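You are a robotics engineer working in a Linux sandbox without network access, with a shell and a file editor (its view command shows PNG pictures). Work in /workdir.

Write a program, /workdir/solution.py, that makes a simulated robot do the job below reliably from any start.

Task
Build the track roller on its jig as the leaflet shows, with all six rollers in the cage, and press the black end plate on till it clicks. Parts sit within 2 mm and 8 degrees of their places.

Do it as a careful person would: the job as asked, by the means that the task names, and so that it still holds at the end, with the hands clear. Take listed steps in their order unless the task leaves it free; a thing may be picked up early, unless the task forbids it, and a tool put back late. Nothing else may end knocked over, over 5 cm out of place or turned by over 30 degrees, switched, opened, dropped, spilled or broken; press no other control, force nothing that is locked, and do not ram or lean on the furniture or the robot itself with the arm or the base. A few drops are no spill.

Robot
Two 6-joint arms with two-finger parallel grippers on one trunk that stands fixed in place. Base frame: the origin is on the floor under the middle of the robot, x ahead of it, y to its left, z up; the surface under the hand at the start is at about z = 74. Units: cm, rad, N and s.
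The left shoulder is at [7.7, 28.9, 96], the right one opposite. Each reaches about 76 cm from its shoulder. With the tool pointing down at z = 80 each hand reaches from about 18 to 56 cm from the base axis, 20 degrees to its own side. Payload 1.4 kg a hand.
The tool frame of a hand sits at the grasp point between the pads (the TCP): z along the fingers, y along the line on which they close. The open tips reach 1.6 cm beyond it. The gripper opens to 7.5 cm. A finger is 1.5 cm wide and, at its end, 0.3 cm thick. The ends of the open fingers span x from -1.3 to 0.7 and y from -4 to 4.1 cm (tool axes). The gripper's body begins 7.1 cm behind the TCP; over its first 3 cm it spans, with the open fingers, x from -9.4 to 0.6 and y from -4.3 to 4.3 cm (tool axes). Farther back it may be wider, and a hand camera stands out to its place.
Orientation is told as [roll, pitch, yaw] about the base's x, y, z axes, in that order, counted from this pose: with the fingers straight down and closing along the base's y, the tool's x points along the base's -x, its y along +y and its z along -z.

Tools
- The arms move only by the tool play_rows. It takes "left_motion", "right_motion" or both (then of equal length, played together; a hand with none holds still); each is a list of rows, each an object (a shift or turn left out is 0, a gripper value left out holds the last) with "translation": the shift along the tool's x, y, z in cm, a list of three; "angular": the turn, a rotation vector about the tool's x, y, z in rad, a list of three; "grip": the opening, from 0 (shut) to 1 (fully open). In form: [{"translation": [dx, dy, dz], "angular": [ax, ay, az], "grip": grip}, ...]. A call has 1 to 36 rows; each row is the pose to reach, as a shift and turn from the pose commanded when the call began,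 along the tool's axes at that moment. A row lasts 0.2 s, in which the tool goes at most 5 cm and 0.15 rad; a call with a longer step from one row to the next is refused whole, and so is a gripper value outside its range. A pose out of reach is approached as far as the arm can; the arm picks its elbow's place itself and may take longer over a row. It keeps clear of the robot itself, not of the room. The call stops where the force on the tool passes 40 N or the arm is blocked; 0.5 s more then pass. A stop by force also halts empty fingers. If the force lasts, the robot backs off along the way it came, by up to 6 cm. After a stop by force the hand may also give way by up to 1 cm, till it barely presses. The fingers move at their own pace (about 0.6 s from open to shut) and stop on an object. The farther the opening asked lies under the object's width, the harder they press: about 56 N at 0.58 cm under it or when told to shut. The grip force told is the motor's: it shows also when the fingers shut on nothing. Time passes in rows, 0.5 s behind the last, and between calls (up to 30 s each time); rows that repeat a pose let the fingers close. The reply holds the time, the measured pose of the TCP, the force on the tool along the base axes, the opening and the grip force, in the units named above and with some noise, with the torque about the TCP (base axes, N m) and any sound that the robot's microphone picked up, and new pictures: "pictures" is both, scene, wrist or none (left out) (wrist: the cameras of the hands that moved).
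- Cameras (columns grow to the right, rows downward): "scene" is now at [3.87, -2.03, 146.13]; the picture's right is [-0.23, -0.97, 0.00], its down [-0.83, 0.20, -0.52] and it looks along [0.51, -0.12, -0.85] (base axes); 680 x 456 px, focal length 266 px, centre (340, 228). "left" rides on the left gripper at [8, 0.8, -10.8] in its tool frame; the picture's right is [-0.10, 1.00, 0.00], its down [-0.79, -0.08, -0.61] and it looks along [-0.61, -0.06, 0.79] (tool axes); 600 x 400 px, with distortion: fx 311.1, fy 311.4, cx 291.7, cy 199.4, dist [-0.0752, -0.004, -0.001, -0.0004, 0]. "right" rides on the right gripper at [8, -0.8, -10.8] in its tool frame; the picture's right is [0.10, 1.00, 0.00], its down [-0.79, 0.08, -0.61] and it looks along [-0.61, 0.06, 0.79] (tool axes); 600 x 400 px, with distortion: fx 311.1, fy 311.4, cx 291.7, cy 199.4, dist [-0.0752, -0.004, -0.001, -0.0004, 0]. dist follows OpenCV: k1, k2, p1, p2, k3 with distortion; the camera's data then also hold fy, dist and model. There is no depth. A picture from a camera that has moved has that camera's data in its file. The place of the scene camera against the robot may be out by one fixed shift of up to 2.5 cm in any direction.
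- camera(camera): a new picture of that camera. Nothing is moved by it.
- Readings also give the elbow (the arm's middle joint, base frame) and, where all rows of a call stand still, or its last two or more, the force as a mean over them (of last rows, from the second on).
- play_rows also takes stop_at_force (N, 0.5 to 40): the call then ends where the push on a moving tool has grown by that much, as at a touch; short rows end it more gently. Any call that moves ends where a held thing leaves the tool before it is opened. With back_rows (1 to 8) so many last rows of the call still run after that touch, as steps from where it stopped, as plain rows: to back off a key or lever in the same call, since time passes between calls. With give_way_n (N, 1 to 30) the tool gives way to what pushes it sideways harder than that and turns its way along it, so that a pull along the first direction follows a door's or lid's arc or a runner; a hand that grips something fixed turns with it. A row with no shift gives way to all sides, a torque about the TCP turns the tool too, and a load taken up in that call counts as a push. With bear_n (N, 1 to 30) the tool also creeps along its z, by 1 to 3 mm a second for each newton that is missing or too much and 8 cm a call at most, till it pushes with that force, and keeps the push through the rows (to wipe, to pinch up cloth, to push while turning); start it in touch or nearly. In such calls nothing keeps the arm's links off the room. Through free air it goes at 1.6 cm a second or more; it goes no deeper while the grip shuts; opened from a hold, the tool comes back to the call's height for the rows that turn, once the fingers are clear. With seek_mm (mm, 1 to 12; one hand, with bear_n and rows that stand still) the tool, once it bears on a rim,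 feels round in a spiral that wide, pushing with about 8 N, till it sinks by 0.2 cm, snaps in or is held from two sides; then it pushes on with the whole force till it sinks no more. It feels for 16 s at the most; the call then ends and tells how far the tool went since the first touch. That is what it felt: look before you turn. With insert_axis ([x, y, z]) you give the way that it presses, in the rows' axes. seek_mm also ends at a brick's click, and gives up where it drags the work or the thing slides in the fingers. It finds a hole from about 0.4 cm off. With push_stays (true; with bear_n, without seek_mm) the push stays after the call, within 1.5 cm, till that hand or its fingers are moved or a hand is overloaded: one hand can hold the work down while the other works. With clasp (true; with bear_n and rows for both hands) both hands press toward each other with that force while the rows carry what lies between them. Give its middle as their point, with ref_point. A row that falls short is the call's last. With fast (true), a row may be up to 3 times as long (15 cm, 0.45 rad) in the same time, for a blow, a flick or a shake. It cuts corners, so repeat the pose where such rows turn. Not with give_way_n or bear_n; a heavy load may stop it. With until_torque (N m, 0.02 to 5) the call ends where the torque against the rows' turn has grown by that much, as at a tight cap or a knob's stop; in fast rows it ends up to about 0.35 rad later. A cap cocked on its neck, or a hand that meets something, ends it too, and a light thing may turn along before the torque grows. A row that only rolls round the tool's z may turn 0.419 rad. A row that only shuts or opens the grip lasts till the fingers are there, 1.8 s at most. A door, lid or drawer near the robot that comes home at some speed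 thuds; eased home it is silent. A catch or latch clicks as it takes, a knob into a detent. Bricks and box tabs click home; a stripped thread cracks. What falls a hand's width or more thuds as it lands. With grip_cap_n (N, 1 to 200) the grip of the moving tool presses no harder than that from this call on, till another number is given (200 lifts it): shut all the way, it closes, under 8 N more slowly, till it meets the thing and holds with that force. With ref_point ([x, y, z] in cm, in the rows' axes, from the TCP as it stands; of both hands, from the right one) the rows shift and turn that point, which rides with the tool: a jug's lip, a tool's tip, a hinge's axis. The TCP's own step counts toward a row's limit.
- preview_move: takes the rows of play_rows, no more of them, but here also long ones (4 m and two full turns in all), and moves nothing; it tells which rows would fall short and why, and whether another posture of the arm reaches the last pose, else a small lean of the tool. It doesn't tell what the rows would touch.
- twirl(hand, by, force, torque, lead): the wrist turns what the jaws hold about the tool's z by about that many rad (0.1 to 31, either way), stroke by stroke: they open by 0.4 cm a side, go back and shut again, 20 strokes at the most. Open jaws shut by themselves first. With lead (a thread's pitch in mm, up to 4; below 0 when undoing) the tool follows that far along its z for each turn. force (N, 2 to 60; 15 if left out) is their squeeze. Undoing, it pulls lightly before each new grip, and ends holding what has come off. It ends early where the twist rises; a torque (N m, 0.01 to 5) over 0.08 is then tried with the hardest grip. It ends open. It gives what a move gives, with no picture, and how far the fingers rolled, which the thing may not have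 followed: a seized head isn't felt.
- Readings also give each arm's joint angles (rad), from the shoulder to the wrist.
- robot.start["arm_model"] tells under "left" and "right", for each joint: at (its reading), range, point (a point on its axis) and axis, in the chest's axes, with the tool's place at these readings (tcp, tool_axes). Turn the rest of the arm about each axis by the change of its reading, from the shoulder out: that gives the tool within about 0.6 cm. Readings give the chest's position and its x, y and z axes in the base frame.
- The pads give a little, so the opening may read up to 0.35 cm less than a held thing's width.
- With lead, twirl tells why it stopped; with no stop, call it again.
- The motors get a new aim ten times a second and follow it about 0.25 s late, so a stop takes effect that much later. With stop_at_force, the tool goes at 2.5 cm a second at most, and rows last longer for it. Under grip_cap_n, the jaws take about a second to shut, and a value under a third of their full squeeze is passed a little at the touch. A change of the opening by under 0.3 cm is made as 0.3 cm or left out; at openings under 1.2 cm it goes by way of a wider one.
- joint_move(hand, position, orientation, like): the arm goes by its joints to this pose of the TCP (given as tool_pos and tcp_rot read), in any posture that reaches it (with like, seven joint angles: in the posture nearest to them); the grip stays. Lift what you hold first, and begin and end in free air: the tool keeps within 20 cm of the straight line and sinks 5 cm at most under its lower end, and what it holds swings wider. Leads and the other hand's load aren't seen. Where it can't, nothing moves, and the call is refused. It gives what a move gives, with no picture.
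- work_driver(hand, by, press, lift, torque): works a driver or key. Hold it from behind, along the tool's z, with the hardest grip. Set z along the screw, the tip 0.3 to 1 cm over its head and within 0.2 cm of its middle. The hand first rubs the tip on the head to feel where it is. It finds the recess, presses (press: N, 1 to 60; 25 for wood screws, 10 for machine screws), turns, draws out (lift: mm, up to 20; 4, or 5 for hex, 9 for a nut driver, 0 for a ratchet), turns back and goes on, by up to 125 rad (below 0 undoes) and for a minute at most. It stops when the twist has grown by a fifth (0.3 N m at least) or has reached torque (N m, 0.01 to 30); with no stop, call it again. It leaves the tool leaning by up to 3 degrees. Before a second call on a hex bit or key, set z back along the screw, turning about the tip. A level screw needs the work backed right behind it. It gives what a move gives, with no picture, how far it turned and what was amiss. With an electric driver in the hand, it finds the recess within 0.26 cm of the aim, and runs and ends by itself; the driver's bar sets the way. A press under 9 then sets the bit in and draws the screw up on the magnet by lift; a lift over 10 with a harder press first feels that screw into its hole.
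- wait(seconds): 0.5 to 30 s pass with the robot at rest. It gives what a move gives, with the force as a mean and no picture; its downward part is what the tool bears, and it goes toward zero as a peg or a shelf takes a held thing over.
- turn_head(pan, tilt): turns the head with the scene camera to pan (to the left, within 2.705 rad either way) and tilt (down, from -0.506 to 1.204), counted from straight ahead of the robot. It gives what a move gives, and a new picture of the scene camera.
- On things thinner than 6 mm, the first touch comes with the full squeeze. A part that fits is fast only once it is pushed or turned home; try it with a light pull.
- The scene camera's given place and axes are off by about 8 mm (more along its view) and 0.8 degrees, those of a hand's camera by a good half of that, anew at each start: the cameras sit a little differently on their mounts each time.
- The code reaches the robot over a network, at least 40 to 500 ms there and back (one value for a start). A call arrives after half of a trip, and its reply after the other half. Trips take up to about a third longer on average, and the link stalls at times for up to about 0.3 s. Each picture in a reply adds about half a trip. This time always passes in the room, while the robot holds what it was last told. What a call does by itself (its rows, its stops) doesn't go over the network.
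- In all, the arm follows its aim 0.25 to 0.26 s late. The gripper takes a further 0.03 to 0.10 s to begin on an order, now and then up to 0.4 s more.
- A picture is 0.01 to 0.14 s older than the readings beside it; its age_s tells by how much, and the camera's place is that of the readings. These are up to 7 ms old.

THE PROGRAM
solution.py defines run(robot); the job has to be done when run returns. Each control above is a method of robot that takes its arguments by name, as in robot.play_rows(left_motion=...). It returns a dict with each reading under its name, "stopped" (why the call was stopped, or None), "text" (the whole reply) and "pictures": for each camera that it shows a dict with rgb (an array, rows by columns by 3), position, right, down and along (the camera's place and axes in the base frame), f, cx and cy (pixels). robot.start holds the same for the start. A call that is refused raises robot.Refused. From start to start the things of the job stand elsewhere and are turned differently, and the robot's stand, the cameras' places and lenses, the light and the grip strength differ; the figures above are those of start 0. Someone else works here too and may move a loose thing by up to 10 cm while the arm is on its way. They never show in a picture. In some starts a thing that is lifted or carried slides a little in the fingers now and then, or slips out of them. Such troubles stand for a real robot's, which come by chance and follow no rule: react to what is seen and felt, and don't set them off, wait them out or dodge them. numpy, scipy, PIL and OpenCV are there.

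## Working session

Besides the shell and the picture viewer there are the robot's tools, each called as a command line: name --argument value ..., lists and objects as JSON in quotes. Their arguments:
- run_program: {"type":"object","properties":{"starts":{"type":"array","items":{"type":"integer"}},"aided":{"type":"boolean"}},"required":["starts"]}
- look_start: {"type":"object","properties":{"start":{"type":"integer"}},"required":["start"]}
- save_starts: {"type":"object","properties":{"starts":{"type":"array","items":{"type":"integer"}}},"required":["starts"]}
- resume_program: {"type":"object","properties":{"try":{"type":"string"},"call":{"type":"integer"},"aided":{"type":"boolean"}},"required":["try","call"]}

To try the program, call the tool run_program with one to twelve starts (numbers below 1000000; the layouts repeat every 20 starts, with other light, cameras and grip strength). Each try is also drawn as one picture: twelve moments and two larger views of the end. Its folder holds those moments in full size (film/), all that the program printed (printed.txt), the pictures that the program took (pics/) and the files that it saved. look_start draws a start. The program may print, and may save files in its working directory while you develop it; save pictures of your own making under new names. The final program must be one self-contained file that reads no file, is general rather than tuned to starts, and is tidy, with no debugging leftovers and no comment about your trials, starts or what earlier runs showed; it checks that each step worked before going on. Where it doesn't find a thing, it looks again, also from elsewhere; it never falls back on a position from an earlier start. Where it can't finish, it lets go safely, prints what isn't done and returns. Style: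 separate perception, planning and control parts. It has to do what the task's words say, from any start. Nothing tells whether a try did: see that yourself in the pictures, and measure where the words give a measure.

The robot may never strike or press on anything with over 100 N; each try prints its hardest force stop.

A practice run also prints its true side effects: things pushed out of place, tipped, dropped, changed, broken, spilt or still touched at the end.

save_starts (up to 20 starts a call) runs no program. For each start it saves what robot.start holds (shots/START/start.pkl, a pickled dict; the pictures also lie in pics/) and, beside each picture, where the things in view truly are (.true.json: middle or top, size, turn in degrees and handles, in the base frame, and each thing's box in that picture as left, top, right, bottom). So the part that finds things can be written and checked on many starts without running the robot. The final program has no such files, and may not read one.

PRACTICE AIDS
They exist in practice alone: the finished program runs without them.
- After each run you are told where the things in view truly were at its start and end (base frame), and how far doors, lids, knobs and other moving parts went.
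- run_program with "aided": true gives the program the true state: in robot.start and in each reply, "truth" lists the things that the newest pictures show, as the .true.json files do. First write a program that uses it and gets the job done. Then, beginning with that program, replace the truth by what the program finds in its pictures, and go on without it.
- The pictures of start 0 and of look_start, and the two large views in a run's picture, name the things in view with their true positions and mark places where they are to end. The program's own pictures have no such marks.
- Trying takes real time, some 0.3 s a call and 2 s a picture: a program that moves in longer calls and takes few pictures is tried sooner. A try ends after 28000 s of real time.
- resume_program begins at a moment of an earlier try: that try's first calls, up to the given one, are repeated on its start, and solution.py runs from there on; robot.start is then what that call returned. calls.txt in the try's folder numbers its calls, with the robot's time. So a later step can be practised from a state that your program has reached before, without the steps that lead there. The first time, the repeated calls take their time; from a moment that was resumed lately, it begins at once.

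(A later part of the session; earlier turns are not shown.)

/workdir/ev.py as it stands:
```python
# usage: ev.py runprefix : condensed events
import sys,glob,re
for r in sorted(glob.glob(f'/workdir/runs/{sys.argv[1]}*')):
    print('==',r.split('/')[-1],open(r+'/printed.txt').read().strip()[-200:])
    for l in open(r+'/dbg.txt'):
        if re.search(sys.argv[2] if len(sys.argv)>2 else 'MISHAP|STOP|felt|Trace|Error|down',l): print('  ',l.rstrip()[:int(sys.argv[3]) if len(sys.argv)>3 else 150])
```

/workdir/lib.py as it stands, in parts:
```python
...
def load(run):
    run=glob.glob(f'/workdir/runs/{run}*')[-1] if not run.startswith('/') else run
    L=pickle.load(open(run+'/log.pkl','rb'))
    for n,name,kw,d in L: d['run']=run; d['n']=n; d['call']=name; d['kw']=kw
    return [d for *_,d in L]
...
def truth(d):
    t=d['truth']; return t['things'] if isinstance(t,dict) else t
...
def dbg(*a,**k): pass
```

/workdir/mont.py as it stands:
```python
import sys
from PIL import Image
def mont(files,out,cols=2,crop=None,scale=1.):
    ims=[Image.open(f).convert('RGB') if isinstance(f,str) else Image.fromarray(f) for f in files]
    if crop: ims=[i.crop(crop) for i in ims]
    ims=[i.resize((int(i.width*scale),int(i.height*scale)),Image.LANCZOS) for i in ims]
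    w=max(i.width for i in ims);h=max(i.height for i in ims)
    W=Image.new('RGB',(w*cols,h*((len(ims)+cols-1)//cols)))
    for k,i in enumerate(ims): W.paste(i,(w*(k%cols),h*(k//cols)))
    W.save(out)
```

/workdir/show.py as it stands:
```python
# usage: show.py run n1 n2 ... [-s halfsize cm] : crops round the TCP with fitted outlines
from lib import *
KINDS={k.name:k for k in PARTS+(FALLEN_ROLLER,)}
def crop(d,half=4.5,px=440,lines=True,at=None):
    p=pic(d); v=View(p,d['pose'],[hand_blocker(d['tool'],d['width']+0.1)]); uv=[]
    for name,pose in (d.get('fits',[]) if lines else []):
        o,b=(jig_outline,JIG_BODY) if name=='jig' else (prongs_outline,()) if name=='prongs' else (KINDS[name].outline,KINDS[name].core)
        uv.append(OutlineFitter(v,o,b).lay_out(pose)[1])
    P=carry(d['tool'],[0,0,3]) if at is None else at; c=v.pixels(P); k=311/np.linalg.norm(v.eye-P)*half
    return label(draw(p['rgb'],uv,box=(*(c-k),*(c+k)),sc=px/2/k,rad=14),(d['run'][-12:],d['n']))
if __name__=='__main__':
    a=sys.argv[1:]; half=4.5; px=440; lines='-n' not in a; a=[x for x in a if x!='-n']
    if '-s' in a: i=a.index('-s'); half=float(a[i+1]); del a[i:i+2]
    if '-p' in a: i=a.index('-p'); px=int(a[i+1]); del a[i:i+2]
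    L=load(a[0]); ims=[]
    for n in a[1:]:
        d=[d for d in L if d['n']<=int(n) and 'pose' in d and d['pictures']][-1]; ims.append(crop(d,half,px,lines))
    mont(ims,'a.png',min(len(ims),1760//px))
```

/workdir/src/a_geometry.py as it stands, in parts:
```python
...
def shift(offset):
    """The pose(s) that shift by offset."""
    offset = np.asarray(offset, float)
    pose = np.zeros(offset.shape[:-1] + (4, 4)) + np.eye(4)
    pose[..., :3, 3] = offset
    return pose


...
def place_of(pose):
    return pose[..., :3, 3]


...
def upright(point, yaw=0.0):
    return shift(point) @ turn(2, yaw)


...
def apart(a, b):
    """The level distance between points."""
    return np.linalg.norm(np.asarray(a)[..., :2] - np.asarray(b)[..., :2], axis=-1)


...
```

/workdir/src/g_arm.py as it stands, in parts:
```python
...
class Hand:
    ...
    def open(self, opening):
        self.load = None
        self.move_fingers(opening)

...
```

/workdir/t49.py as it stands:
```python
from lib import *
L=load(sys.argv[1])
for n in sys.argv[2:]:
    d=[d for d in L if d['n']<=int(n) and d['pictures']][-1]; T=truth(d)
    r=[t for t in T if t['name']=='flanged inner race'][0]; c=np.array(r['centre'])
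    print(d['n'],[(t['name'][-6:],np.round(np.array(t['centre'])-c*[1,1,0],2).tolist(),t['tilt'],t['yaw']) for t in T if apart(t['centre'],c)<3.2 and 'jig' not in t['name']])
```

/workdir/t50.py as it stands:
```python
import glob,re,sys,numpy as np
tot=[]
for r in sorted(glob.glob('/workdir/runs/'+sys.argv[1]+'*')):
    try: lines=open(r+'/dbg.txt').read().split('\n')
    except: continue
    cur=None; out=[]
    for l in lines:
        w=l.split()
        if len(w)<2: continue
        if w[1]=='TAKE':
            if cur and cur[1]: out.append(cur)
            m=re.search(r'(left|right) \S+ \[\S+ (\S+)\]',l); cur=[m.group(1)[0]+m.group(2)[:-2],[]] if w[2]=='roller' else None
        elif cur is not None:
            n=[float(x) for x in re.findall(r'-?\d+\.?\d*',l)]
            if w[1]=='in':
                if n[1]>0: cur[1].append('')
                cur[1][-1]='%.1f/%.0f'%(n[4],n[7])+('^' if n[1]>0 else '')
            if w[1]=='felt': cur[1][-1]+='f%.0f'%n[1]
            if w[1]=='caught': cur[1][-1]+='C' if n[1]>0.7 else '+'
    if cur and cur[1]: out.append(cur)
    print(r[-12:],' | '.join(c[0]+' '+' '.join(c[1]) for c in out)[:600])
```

```bash
cd /workdir; python ev.py 029_start245 'DROPPED|rummage|RESCUE|unload|MISHAP|STOP|work tyre|TAKE' 150 | head -90; python ev.py 029_start255 'DROPPED|rummage|RESCUE|unload|MISHAP|STOP' 150;  python ev.py 029_start240 'DROPPED|rummage|RESCUE|unload|MISHAP|STOP' 150; python t50.py 029
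```

```text
== 029_start245 Not done: no roller is to be found; not fitted: 1 x roller, 1 x end plate.
   70 TAKE inner race [29.9 13.4 74.0] left 1.10 [0.0 8.0] [30.0 8.0]
   80 DROPPED inner race [-0.4 -1.5 5.0]
   83 MISHAP test drop
   113 rummage inner race 0.24 [7.4 -1.0 2.1] 7.16
   117 rummage inner race 0.15 [0.9 -7.6 1.8] 118.67
   134 rummage inner race 0.11 [1.0 -7.7 1.6] 121.61
   143 RESCUE inner race right shut 5.08 [1.4 0.4 1.1]
   148   unload 36.44 [28.0 -15.6 76.9]
   155 TAKE inner race [28.0 -15.1 74.0] right 1.40 [70.0 22.0] [40.0 22.0]
   186 TAKE cage [51.4 10.8 74.0] left 1.30 [-2.9 15.0] [329.9 15.0]
   198 DROPPED cage [-0.6 -1.1 5.9]
   201 MISHAP test drop
   231 rummage cage 0.40 [-5.2 -6.5 1.4] 159.83
   249 rummage cage 0.45 [-5.2 -6.5 1.6] 160.04
   259 RESCUE cage left shut 4.45 [-0.4 0.2 -1.2]
   264   unload 66.96 [29.7 20.3 76.5]
   271 TAKE cage [29.2 17.9 74.0] left 1.20 [269.6 8.0] [269.9 8.0]
   305 TAKE tyre [40.2 25.3 74.0] left 1.00 [340.0 8.0] [260.0 8.0]
   317 DROPPED tyre [0.4 -0.2 3.5]
   320 MISHAP test drop
   326 work tyre 0.00 0.39 1.00 [-0.8 -0.2 -2.4 0.1 -0.7 -0.0]
   326 work tyre 1.20 0.22 1.00 [-0.5 0.7 8.5 -0.8 -0.3 -0.0]
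   326 work tyre 2.00 0.32 1.00 [0.3 -2.1 23.5 1.5 -0.3 0.0]
   335 TAKE roller [41.3 15.5 74.0] left 2.10 [70.0 0.0] [220.0 0.0]
   397 TAKE roller [26.6 -4.8 74.0] left 1.80 [0.0 0.0] [70.0 0.0]
   410 STOPPED stopped in row 5 (left hand): the held thing left the tool; the commanded pose is now the measured one
   410 MISHAP the roller left the fingers
   432 rummage roller 0.17 [-18.2 -4.8 0.8] 84.51
   437 TAKE fallen roller [25.6 -3.4 74.0] right 1.40 [335.2 -21.0] [75.0 53.0]
   458 TAKE roller [26.1 5.3 74.0] left 3.10 [280.0 0.0] [230.0 0.0]
   486 TAKE roller [27.8 -0.3 74.0] left 3.10 [40.0 -24.0] [70.0 -24.0]
   519 TAKE roller [50.7 -6.9 74.0] right 5.60 [280.0 -12.0] [290.0 -12.0]
   531 DROPPED roller [-0.5 0.7 1.9]
   534 MISHAP test drop
   564 rummage roller 0.08 [-2.3 -0.1 4.7] 57.11
   581 rummage roller 0.07 [-2.4 -0.1 4.7] 54.62
   581 rummage roller 0.07 [6.4 -1.4 1.4] 65.04
   598 rummage roller 0.11 [6.7 -1.4 1.0] 50.99
   608 RESCUE roller left shut 0.00 [0.8 0.1 -1.0]
   610 MISHAP the fingers missed the fallen roller
   631 rummage roller 0.12 [6.8 -1.3 1.1] 52.47
   651 rummage roller 0.13 [6.8 -1.3 1.1] 51.11
   664 RESCUE roller right shut 0.00 [0.1 -0.3 -0.9]
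   666 MISHAP the fingers missed the fallen roller
   689 rummage roller 0.09 [6.7 -1.4 1.1] 53.34
   709 rummage roller 0.13 [6.7 -1.2 1.2] 51.93
   719 RESCUE roller left shut 0.00 [1.0 0.3 2.8]
   721 MISHAP the fingers missed the fallen roller
   744 rummage roller 0.13 [6.9 -1.5 0.9] 49.62
   765 rummage roller 0.13 [6.9 -1.5 1.0] 50.57
   765 rummage roller 0.12 [7.2 -0.8 0.9] 52.65
   787 rummage roller 0.11 [6.9 -1.5 1.0] 47.45
   787 rummage roller 0.12 [6.2 -7.5 0.5] 84.75
   805 RESCUE roller right shut 1.87 [-1.4 -0.1 0.7]
   810   unload 90.09 [30.4 2.1 75.2]
   817 TAKE fallen roller [30.0 2.7 74.0] right 0.80 [330.0 0.0] [40.5 0.0]
   837 TAKE roller [57.9 -12.8 74.0] right 5.90 [260.0 -33.0] [300.0 -33.0]
   939 TAKE roller [59.1 -7.1 74.0] right 9.40 [30.0 29.0] [0.0 29.0]
   951 DROPPED roller [-1.0 -0.6 2.1]
   954 MISHAP test drop
   984 rummage roller 0.36 [1.9 -2.7 1.8] 8.48
   1004 rummage roller 0.37 [1.9 -2.6 1.7] 4.31
   1004 MISHAP the roller is out of reach
   1015 TAKE fallen roller [28.0 -11.4 74.0] left 1.20 [42.5 -25.0] [300.0 50.0]
   1040 TAKE roller [32.9 -9.5 74.0] left 3.00 [10.0 8.0] [300.0 8.0]
   1301 MISHAP the roller is out of reach
   1548 rummage roller 0.20 [2.0 -2.7 1.7] 11.31
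   1570 rummage roller 0.22 [2.0 -2.6 1.7] 4.31
   1570 MISHAP the roller is out of reach
   1663 rummage roller 0.29 [1.8 -2.5 1.7] 2.38
   1663 MISHAP the roller is out of reach
   1773 rummage roller 0.38 [1.9 -2.6 1.7] 3.69
   1773 MISHAP the roller is out of reach
   1955 rummage roller 0.25 [1.9 -2.6 1.7] 4.32
   1955 MISHAP the roller is out of reach
   2135 rummage roller 0.18 [1.8 -2.6 1.7] 3.71
   2157 rummage roller 0.23 [1.9 -2.6 1.6] 3.31
   2157 rummage roller 0.14 [6.9 -1.6 1.0] 64.66
   2177 rummage roller 0.14 [6.5 -1.1 1.3] 37.19
   2177 rummage roller 0.13 [6.8 -0.9 1.2] 55.11
   2198 rummage roller 0.12 [6.7 -1.5 1.2] 48.24
   2198 rummage roller 0.11 [2.1 -3.2 1.8] 37.54
   2219 rummage roller 0.22 [1.9 -2.6 1.7] 4.96
== 029_start255 The track roller is built.
   85 DROPPED inner race [0.7 0.2 3.6]
   88 MISHAP test drop
   120 rummage inner race 0.44 [6.2 0.2 2.3] 10.13
   137 rummage inner race 0.45 [6.3 0.3 2.4] 11.38
   146 RESCUE inner race left shut 5.09 [0.6 -0.3 1.0]
   151   unload 1.27 [37.5 20.8 76.5]
   328 DROPPED cage [-1.1 -1.0 4.7]
   331 MISHAP test drop
   361 rummage cage 0.25 [-3.9 -9.7 2.2] 5.92
   410 DROPPED tyre [-0.0 0.8 3.8]
   413 MISHAP test drop
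   445 rummage tyre 0.35 [-0.3 1.1 4.3] 30.79
   462 rummage tyre 0.32 [-0.3 1.2 4.3] 30.55
   471 RESCUE tyre left shut 5.83 [0.4 -0.5 -0.6]
   476   unload 0.64 [34.4 20.9 75.1]
   520 STOPPED stopped in row 11 (left hand): the held thing left the tool; the commanded pose is now the measured one
   520 MISHAP the roller left the fingers
   748 MISHAP the roller doesn't go in
   752   unload 0.13 [30.9 -3.7 75.1]
   809 RESCUE roller left shut 1.03 [0.2 0.8 2.4]
   815   unload 3.75 [34.0 20.7 75.1]
   913 MISHAP the roller doesn't go in
   917   unload 0.69 [34.5 20.8 75.0]
   933 STOPPED stopped in row 10 (left hand): the held thing left the tool; the commanded pose is now the measured one
   933 MISHAP the roller left the fingers
   954 rummage roller 0.33 [-4.4 6.8 1.0] 2.61
   1051 DROPPED roller [-0.0 0.4 3.0]
   1054 MISHAP test drop
   1086 rummage roller 0.19 [-1.6 0.5 4.7] 37.83
   1103 rummage roller 0.22 [-1.5 0.5 4.7] 41.17
   1113 RESCUE roller right shut 0.00 [-0.3 2.6 4.5]
   1115 MISHAP the fingers missed the fallen roller
   1146 rummage roller 0.16 [-1.5 0.7 4.7] 36.50
   1164 rummage roller 0.20 [-1.4 0.6 4.7] 35.50
   1172 RESCUE roller left shut 1.03 [-0.1 5.1 0.4]
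   1177   unload 34.71 [36.9 27.3 75.5]
   1231 DROPPED roller [0.1 -0.3 1.9]
   1234 MISHAP test drop
   1264 STOPPED stopped in row 12 (left hand): the held thing left the tool; the commanded pose is now the measured one
   1264 MISHAP the end plate left the fingers
   1297 rummage end plate 0.33 [7.8 2.4 0.3] 178.43
   1314 rummage end plate 0.49 [7.8 2.4 0.3] 178.74
   1323 RESCUE end plate left shut 5.09 [2.5 -2.8 7.5]
   1328   unload 65.10 [39.5 22.8 82.5]
   1352 rummage end plate 0.65 [-7.9 10.0 0.5] 2.20
== 029_start240 The track roller is built.
   82 DROPPED inner race [-0.2 0.9 2.9]
   85 MISHAP test drop
   115 rummage inner race 0.31 [0.1 6.8 2.3] 10.79
   132 rummage inner race 0.44 [0.1 6.8 2.2] 12.56
   132 MISHAP the fallen inner race is out of reach
   215 MISHAP the inner race doesn't go in
   219   unload 0.59 [31.3 6.3 76.1]
   264 DROPPED cage [0.6 0.4 5.4]
   267 MISHAP test drop
   298 rummage cage 0.19 [10.6 5.9 1.2] 4.28
   357 DROPPED tyre [-0.4 1.2 4.1]
   360 MISHAP test drop
   391 rummage tyre 0.30 [-0.6 1.0 4.3] 31.92
   408 rummage tyre 0.28 [-0.5 1.0 4.1] 29.86
   418 RESCUE tyre left shut 5.84 [-0.1 -0.1 -1.4]
   423   unload 0.24 [28.4 12.7 75.3]
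   484 DROPPED roller [-0.1 0.3 3.5]
   487 MISHAP test drop
   519 rummage roller 0.06 [2.6 4.0 2.2] 37.01
   536 rummage roller 0.03 [2.6 4.5 2.6] 33.12
   536 rummage roller 0.04 [-0.6 -0.1 6.0] 80.35
   553 rummage roller 0.03 [-0.7 0.5 6.2] 46.15
   553 rummage roller 0.02 [1.4 1.8 4.4] 82.18
   596 RESCUE roller right shut 1.92 [-1.3 -0.3 -1.8]
   601   unload 89.56 [25.3 -6.2 74.6]
   766 DROPPED roller [0.5 -0.3 3.5]
   769 MISHAP test drop
   801 rummage roller 0.10 [0.4 -1.6 5.6] 27.52
   818 rummage roller 0.22 [0.4 -1.5 5.5] 27.53
   828 RESCUE roller left shut 1.04 [0.4 -0.2 -0.0]
   833   unload 0.21 [32.9 11.3 74.8]
   939 DROPPED end plate [0.4 -1.5 3.9]
   942 MISHAP test drop
   974 rummage end plate 0.57 [1.5 -6.0 1.1] 20.77
   991 rummage end plate 0.61 [1.4 -5.9 1.1] 17.98
   999 RESCUE end plate right shut 5.12 [6.3 1.0 -1.4]
   1004   unload 7.06 [29.4 -5.0 75.1]
029_start240 l-24 1.0/2+ | r0 -1.0/0+ | r0 0.3/2+ | r0 1.3/0+ | r-24 2.5/2+ | r22 0.1/2+
029_start245 l0 1.4/1+ | l0 1.0/1+ | l-24 1.2/1+ | r-33 6.4/4^f-0 6.2/4^f-0 -1.5/1C 12.4/6^f6 7.0/6^f1 10.8/5^f-8+ | l8 0.9/2+
029_start246 r0 0.2/1+ | r0 -0.0/1+ | r0 0.3/0+ | r8 0.5/0+
029_start255 l0 0.5/1+ | r-33 14.4/8^f9 14.6/8^f9 14.1/14^f9 14.1/6^f9 14.6/11^f9 15.1/14^f9 | l0 1.5/3+ | l-12 4.1/3f-6 4.5/3f-6 3.9/2f-6 5.2/4^f-1 5.1/6f-5 4.8/5f-5 | l0 1.2/0+ | l8 0.8/0+ | l8 0.6/-0+
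```

```bash
cd /workdir && cat > t53.py <<'E'
# collect inspection views with the truth
from lib import *
import re
NAMES={'inner race':'flanged inner race','cage':'brass cage','tyre':'steel tyre','roller':'bearing roller','end plate':'black end plate'}
SEAT={'inner race':77.8,'cage':77.4,'tyre':77.7,'end plate':79.3}
out=[]
for r in sorted(sum([glob.glob(f'/workdir/runs/{p}*') for p in ('024','025','027','028','029')],[])):
    W={}
    for l in open(r+'/dbg.txt'):
        m=re.match(r'(\d+) work (inner race|cage|tyre|end plate) (\S+) (\S+) (\S+)',l)
        if m: W.setdefault((int(m[1]),m[2]),[]).append(float(m[4]))
    if not W: continue
    L=load(r); b=[t for d in L if 'truth' in d for t in truth(d) if t['name']=='roller block'][0]
    ax=place_of(upright(np.r_[b['centre'][:2],74],np.radians(b['yaw']+90))@shift([1.5,13.5,0]))
    for (n,k),s in W.items():
        d=L[n]; T=[t for t in truth(d) if t['name']==NAMES[k]]
        st='absent'
        if T and apart(T[0]['centre'],ax)<3.5: st='seated' if apart(T[0]['centre'],ax)<0.35 and T[0]['centre'][2]-SEAT[k]<0.45 and T[0]['tilt']<5 else 'askew'
        out.append(dict(run=r[-12:],n=n,kind=k,state=st,sup=s,d={key:d[key] for key in ('pictures','pose','tool','width','fits','run')},T=T))
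pickle.dump(out,open('insp.pkl','wb'))
for k in SEAT:
    for st in ('seated','askew','absent'):
        a=np.array([o['sup'][0] for o in out if o['kind']==k and o['state']==st]); print(k,st,len(a),np.sort(a)[:8] if st=='seated' else np.sort(a)[::-1][:8])
E
python t53.py
```

```text
inner race seated 27 [0.62 0.63 0.64 0.64 0.68 0.68 0.69 0.69]
inner race askew 13 [0.66 0.36 0.35 0.31 0.3  0.3  0.28 0.28]
inner race absent 21 [0.33 0.31 0.31 0.3  0.29 0.29 0.29 0.28]
cage seated 26 [0.57 0.59 0.61 0.62 0.62 0.63 0.63 0.64]
cage askew 1 [0.62]
cage absent 27 [0.34 0.32 0.26 0.24 0.23 0.23 0.22 0.22]
tyre seated 24 [0.62 0.66 0.66 0.68 0.68 0.69 0.69 0.7 ]
tyre askew 22 [0.66 0.43 0.39 0.35 0.34 0.33 0.33 0.31]
tyre absent 0 []
end plate seated 46 [0.87 0.88 0.89 0.89 0.89 0.9  0.9  0.91]
end plate askew 5 [0.93 0.92 0.23 0.19 0.16]
end plate absent 18 [0.38 0.37 0.3  0.29 0.29 0.27 0.26 0.25]
```

```bash
cd /workdir && python - <<'E'
import pickle
for o in pickle.load(open('insp.pkl','rb')):
    if o['state']=='askew' and max(o['sup'])>0.37: print(o['run'],o['n'],o['kind'],o['sup'],o['T'][0]['centre'],o['T'][0]['tilt'])
E
grep -h "work roller" runs/02[589]*/dbg.txt | awk '$4==0 {print int($5*20)/20}' | sort -n | uniq -c
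```

```text
024_start103 94 inner race [0.66, 0.62, 0.5] [33.8, -1.5, 77.8] 0
024_start103 147 cage [0.62, 0.52, 0.42] [33.9, -1.5, 77.4] 0
024_start103 178 tyre [0.66, 0.65, 0.32] [33.9, -1.6, 77.7] 0
024_start103 472 end plate [0.92, 0.94, 0.94] [33.8, -1.5, 79.4] 0
024_start103 493 end plate [0.93, 0.93, 0.93] [33.8, -1.5, 79.3] 0
027_start249 1057 end plate [0.23, 0.22, 0.38] [38.1, -1.7, 79.9] 17
027_start255 345 tyre [0.43, 0.2, 0.23] [44.3, 9.6, 78.5] 31
029_start245 326 tyre [0.39, 0.22, 0.32] [45.0, 3.0, 78.6] 34
      4 0.45
      7 0.5
     14 0.55
     24 0.6
     36 0.65
     24 0.7
     43 0.75
     25 0.8
     12 0.85
     10 0.9
      3 0.95
      1 1
```

```bash
cd /workdir && python ev.py 029_start255 '.' 150 | awk '$1>=520 && $1<=600' | grep -v "work\|jig" | head -50; python ev.py 029_start255 'TAKE|shut|  in|felt|caught|MISHAP' 150 | awk '$1>=600 && $1<=920' | head -60
```

```text
   520 STOPPED stopped in row 11 (left hand): the held thing left the tool; the commanded pose is now the measured one
   520 MISHAP the roller left the fingers
   525 recognise roller [37.6 11.7 74.0] 1.00 [[1.00 [-0.4 0.0 0.0]]]
   525 locate roller 0.46 1.00 [-0.1 -0.4 -0.0]
   525 TAKE roller [37.2 11.7 74.0] left 2.40 [230.0 0.0] [220.0 0.0]
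   529 locate roller 0.56 1.00 [0.1 -0.6 -0.0]
   529   off [0.7 -1.3 0.1]
   533 locate roller 0.61 1.00 [0.2 0.1 -0.0]
   533   off [0.1 1.3 -1.9]
   536 locate roller 0.65 1.00 [-0.1 -0.0 -0.0]
   536   off [0.5 -0.4 0.2]
   538   shut 1.06 [0.4 0.2 -0.5]
   539 load 0.79 0.50 [-0.1 0.0 -0.0 0.0 0.0 -0.0]
   543 load 0.98 0.50 [0.2 -0.0 -0.4 0.0 0.1 -0.0]
   543 turned 0.96 1.00 -1.97
   543 gap 0.64 [0.3 0.9 0.0]
   543   off [1.1 2.4 26.3]
   547 load 0.98 0.50 [-0.0 0.0 -0.0 0.0 0.0 -0.0]
   547 turned 0.92 1.00 -1.98
   547 gap 0.64 [0.3 1.0 0.0]
   547   off [0.2 -0.3 15.4]
   548   in 0.35 [-0.6 -0.5 1.1] [0.20 -0.30 0.60]
   549   in 0.00 [-0.4 -0.4 0.5] [-0.50 0.10 1.30]
   552   caught 0.00 68.18
   558 turned 0.98 1.00 -2.05
   563 recognise roller [57.0 -3.2 74.0] 1.00 [[1.00 [0.1 0.1 0.0]]]
   563 locate roller 0.40 1.00 [0.1 0.5 -0.0]
   563 TAKE roller [57.1 -3.0 74.0] right 7.00 [150.0 -33.0] [160.0 -33.0]
   567 locate roller 0.41 1.00 [-0.4 0.7 -0.0]
   567   off [-1.2 -0.8 -2.6]
   570 locate roller 0.55 1.00 [1.6 -0.2 -0.0]
   570   off [0.6 -0.9 1.7]
   572   shut 1.03 [1.0 0.4 -0.7]
   573 load 0.11 0.46 [-1.3 -0.2 -0.0 0.0 -0.0 0.0]
   577 load 0.43 0.46 [2.7 0.1 0.2 -0.0 0.0 -0.0]
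   577 turned 1.00 0.67 -0.05
   577 gap 0.59 [0.4 0.1 0.0]
   577   off [-0.3 -0.7 38.8]
   581 load 0.40 0.50 [1.1 0.3 0.0 -0.0 0.0 -0.0]
   581 turned 1.00 0.67 0.08
   581 gap 0.58 [0.3 -0.0 0.0]
   581   off [0.7 -0.3 19.3]
   585 load 0.50 0.42 [0.2 0.3 0.0 -0.0 0.0 0.0]
   585 turned 1.00 0.67 -0.02
   585 gap 0.58 [0.4 0.0 0.0]
   585   off [0.7 0.3 19.2]
   591 load 0.60 0.42 [0.4 -0.0 -0.0 0.0 0.0 -0.0]
   591 turned 0.97 0.67 0.00
   591 gap 0.59 [0.5 0.0 0.0]
   591   off [0.5 -0.3 19.2]
   610   in 0.35 [2.6 0.8 14.6] [-1.90 -1.60 8.20]
   611   felt 8.79 [-1.2 1.1 5.7]
   649   in 0.35 [0.7 0.2 14.1] [-2.80 -2.20 14.40]
   650   felt 8.53 [-1.3 1.1 5.7]
   686   in 0.35 [3.1 1.1 14.1] [-2.00 -0.50 6.50]
   687   felt 8.75 [-0.8 1.0 5.7]
   711   in 0.35 [2.2 0.1 14.6] [-4.00 -0.70 10.70]
   712   felt 8.63 [-1.3 0.9 5.7]
   746   in 0.35 [0.7 1.2 15.1] [-3.40 -1.30 14.00]
   747   felt 8.90 [-1.1 1.1 5.8]
   748 MISHAP the roller doesn't go in
   761 TAKE roller [31.5 -4.8 74.0] left 2.60 [210.0 0.0] [80.0 0.0]
   774   shut 1.06 [-0.3 0.7 -2.0]
   784   in 0.35 [0.0 0.1 1.6] [0.60 -1.00 0.40]
   785   in 0.00 [-0.4 0.5 1.5] [-0.40 0.40 3.40]
   788   caught 0.00 67.06
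   809 RESCUE roller left shut 1.03 [0.2 0.8 2.4]
   822 TAKE roller [34.2 20.8 74.0] left 3.60 [40.0 -12.0] [250.0 -12.0]
   836   shut 1.03 [0.3 -0.3 0.0]
   846   in 0.35 [-0.2 0.1 0.9] [-0.60 -0.80 2.40]
   847   in 0.00 [-0.1 0.0 4.1] [-0.80 0.00 3.00]
   848   felt -5.67 [-0.1 -1.7 4.3]
   856   in 0.35 [0.1 0.1 1.8] [0.40 -1.10 0.20]
   857   in 0.00 [0.2 -0.4 4.5] [-0.70 -0.80 2.90]
   858   felt -5.57 [-0.0 -1.7 4.3]
   868   in 0.35 [0.4 -0.3 1.7] [0.30 -0.40 0.80]
   869   in 0.00 [0.5 -0.5 3.9] [-0.40 -1.10 2.00]
   870   felt -6.11 [-0.0 -1.8 4.2]
   883   in 0.35 [-1.0 0.8 5.2] [-1.80 -0.10 4.20]
   884   felt -0.91 [-0.1 -1.5 4.8]
   895   in 0.35 [0.3 -0.1 1.9] [0.40 -0.10 3.60]
   896   in 0.00 [0.4 -0.2 5.1] [-0.30 -2.60 5.70]
   897   felt -4.69 [0.1 -1.7 4.4]
   910   in 0.35 [-0.4 0.2 1.5] [-0.30 -1.80 2.40]
   911   in 0.00 [-0.3 0.0 4.8] [-0.90 -1.70 5.10]
   912   felt -4.90 [-0.2 -1.6 4.4]
   913 MISHAP the roller doesn't go in
```

```bash
cd /workdir && python t49.py 029_start255 609 611 845 848 858 870| cut -c1-420; python show.py 029_start255 573 609 611 650 845 848 858 897 -s 3.3
```

```text
609 [('r race', [0.0, 0.0, 77.8], 0, 165.0), ('s cage', [0.0, 0.1, 77.4], 0, 148.0), ('l tyre', [-0.1, 0.1, 77.7], 0, 73.0), ('roller', [-0.3, 0.5, 80.7], 1, 7.0), ('roller', [-1.5, -0.7, 77.8], 0, 125.0)]
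611 [('r race', [0.0, 0.0, 77.8], 0, 165.0), ('s cage', [0.0, 0.1, 77.4], 0, 148.0), ('l tyre', [-0.1, 0.1, 77.7], 0, 73.0), ('roller', [0.0, 0.7, 80.7], 2, 7.0), ('roller', [-1.5, -0.7, 77.8], 0, 125.0)]
845 [('r race', [0.0, 0.0, 77.8], 0, 165.0), ('s cage', [-0.1, 0.0, 77.4], 0, 149.0), ('l tyre', [-0.1, 0.0, 77.7], 0, 75.0), ('roller', [-0.1, 1.7, 77.8], 0, -158.0), ('roller', [0.0, -1.6, 80.6], 180, -70.0), ('roller', [-1.6, -0.9, 77.8], 0, 127.0)]
848 [('r race', [0.0, 0.0, 77.8], 0, 165.0), ('s cage', [-0.1, 0.0, 77.4], 0, 149.0), ('l tyre', [-0.1, 0.0, 77.7], 0, 75.0), ('roller', [-0.1, 1.7, 77.8], 0, -158.0), ('roller', [-0.1, -1.6, 79.4], 180, -70.0), ('roller', [-1.6, -0.9, 77.8], 0, 127.0)]
858 [('r race', [0.0, 0.0, 77.8], 0, 165.0), ('s cage', [-0.1, 0.0, 77.4], 0, 149.0), ('l tyre', [-0.1, 0.0, 77.7], 0, 75.0), ('roller', [-0.1, 1.7, 77.8], 0, -158.0), ('roller', [0.0, -1.6, 79.4], 180, -71.0), ('roller', [-1.6, -0.9, 77.8], 0, 127.0)]
870 [('r race', [0.0, 0.0, 77.8], 0, 165.0), ('s cage', [-0.1, 0.0, 77.4], 0, 149.0), ('l tyre', [-0.1, 0.0, 77.7], 0, 75.0), ('roller', [-0.1, 1.7, 77.8], 0, -158.0), ('roller', [0.0, -1.8, 79.4], 180, -71.0), ('roller', [-1.6, -0.9, 77.8], 0, 127.0)]
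```

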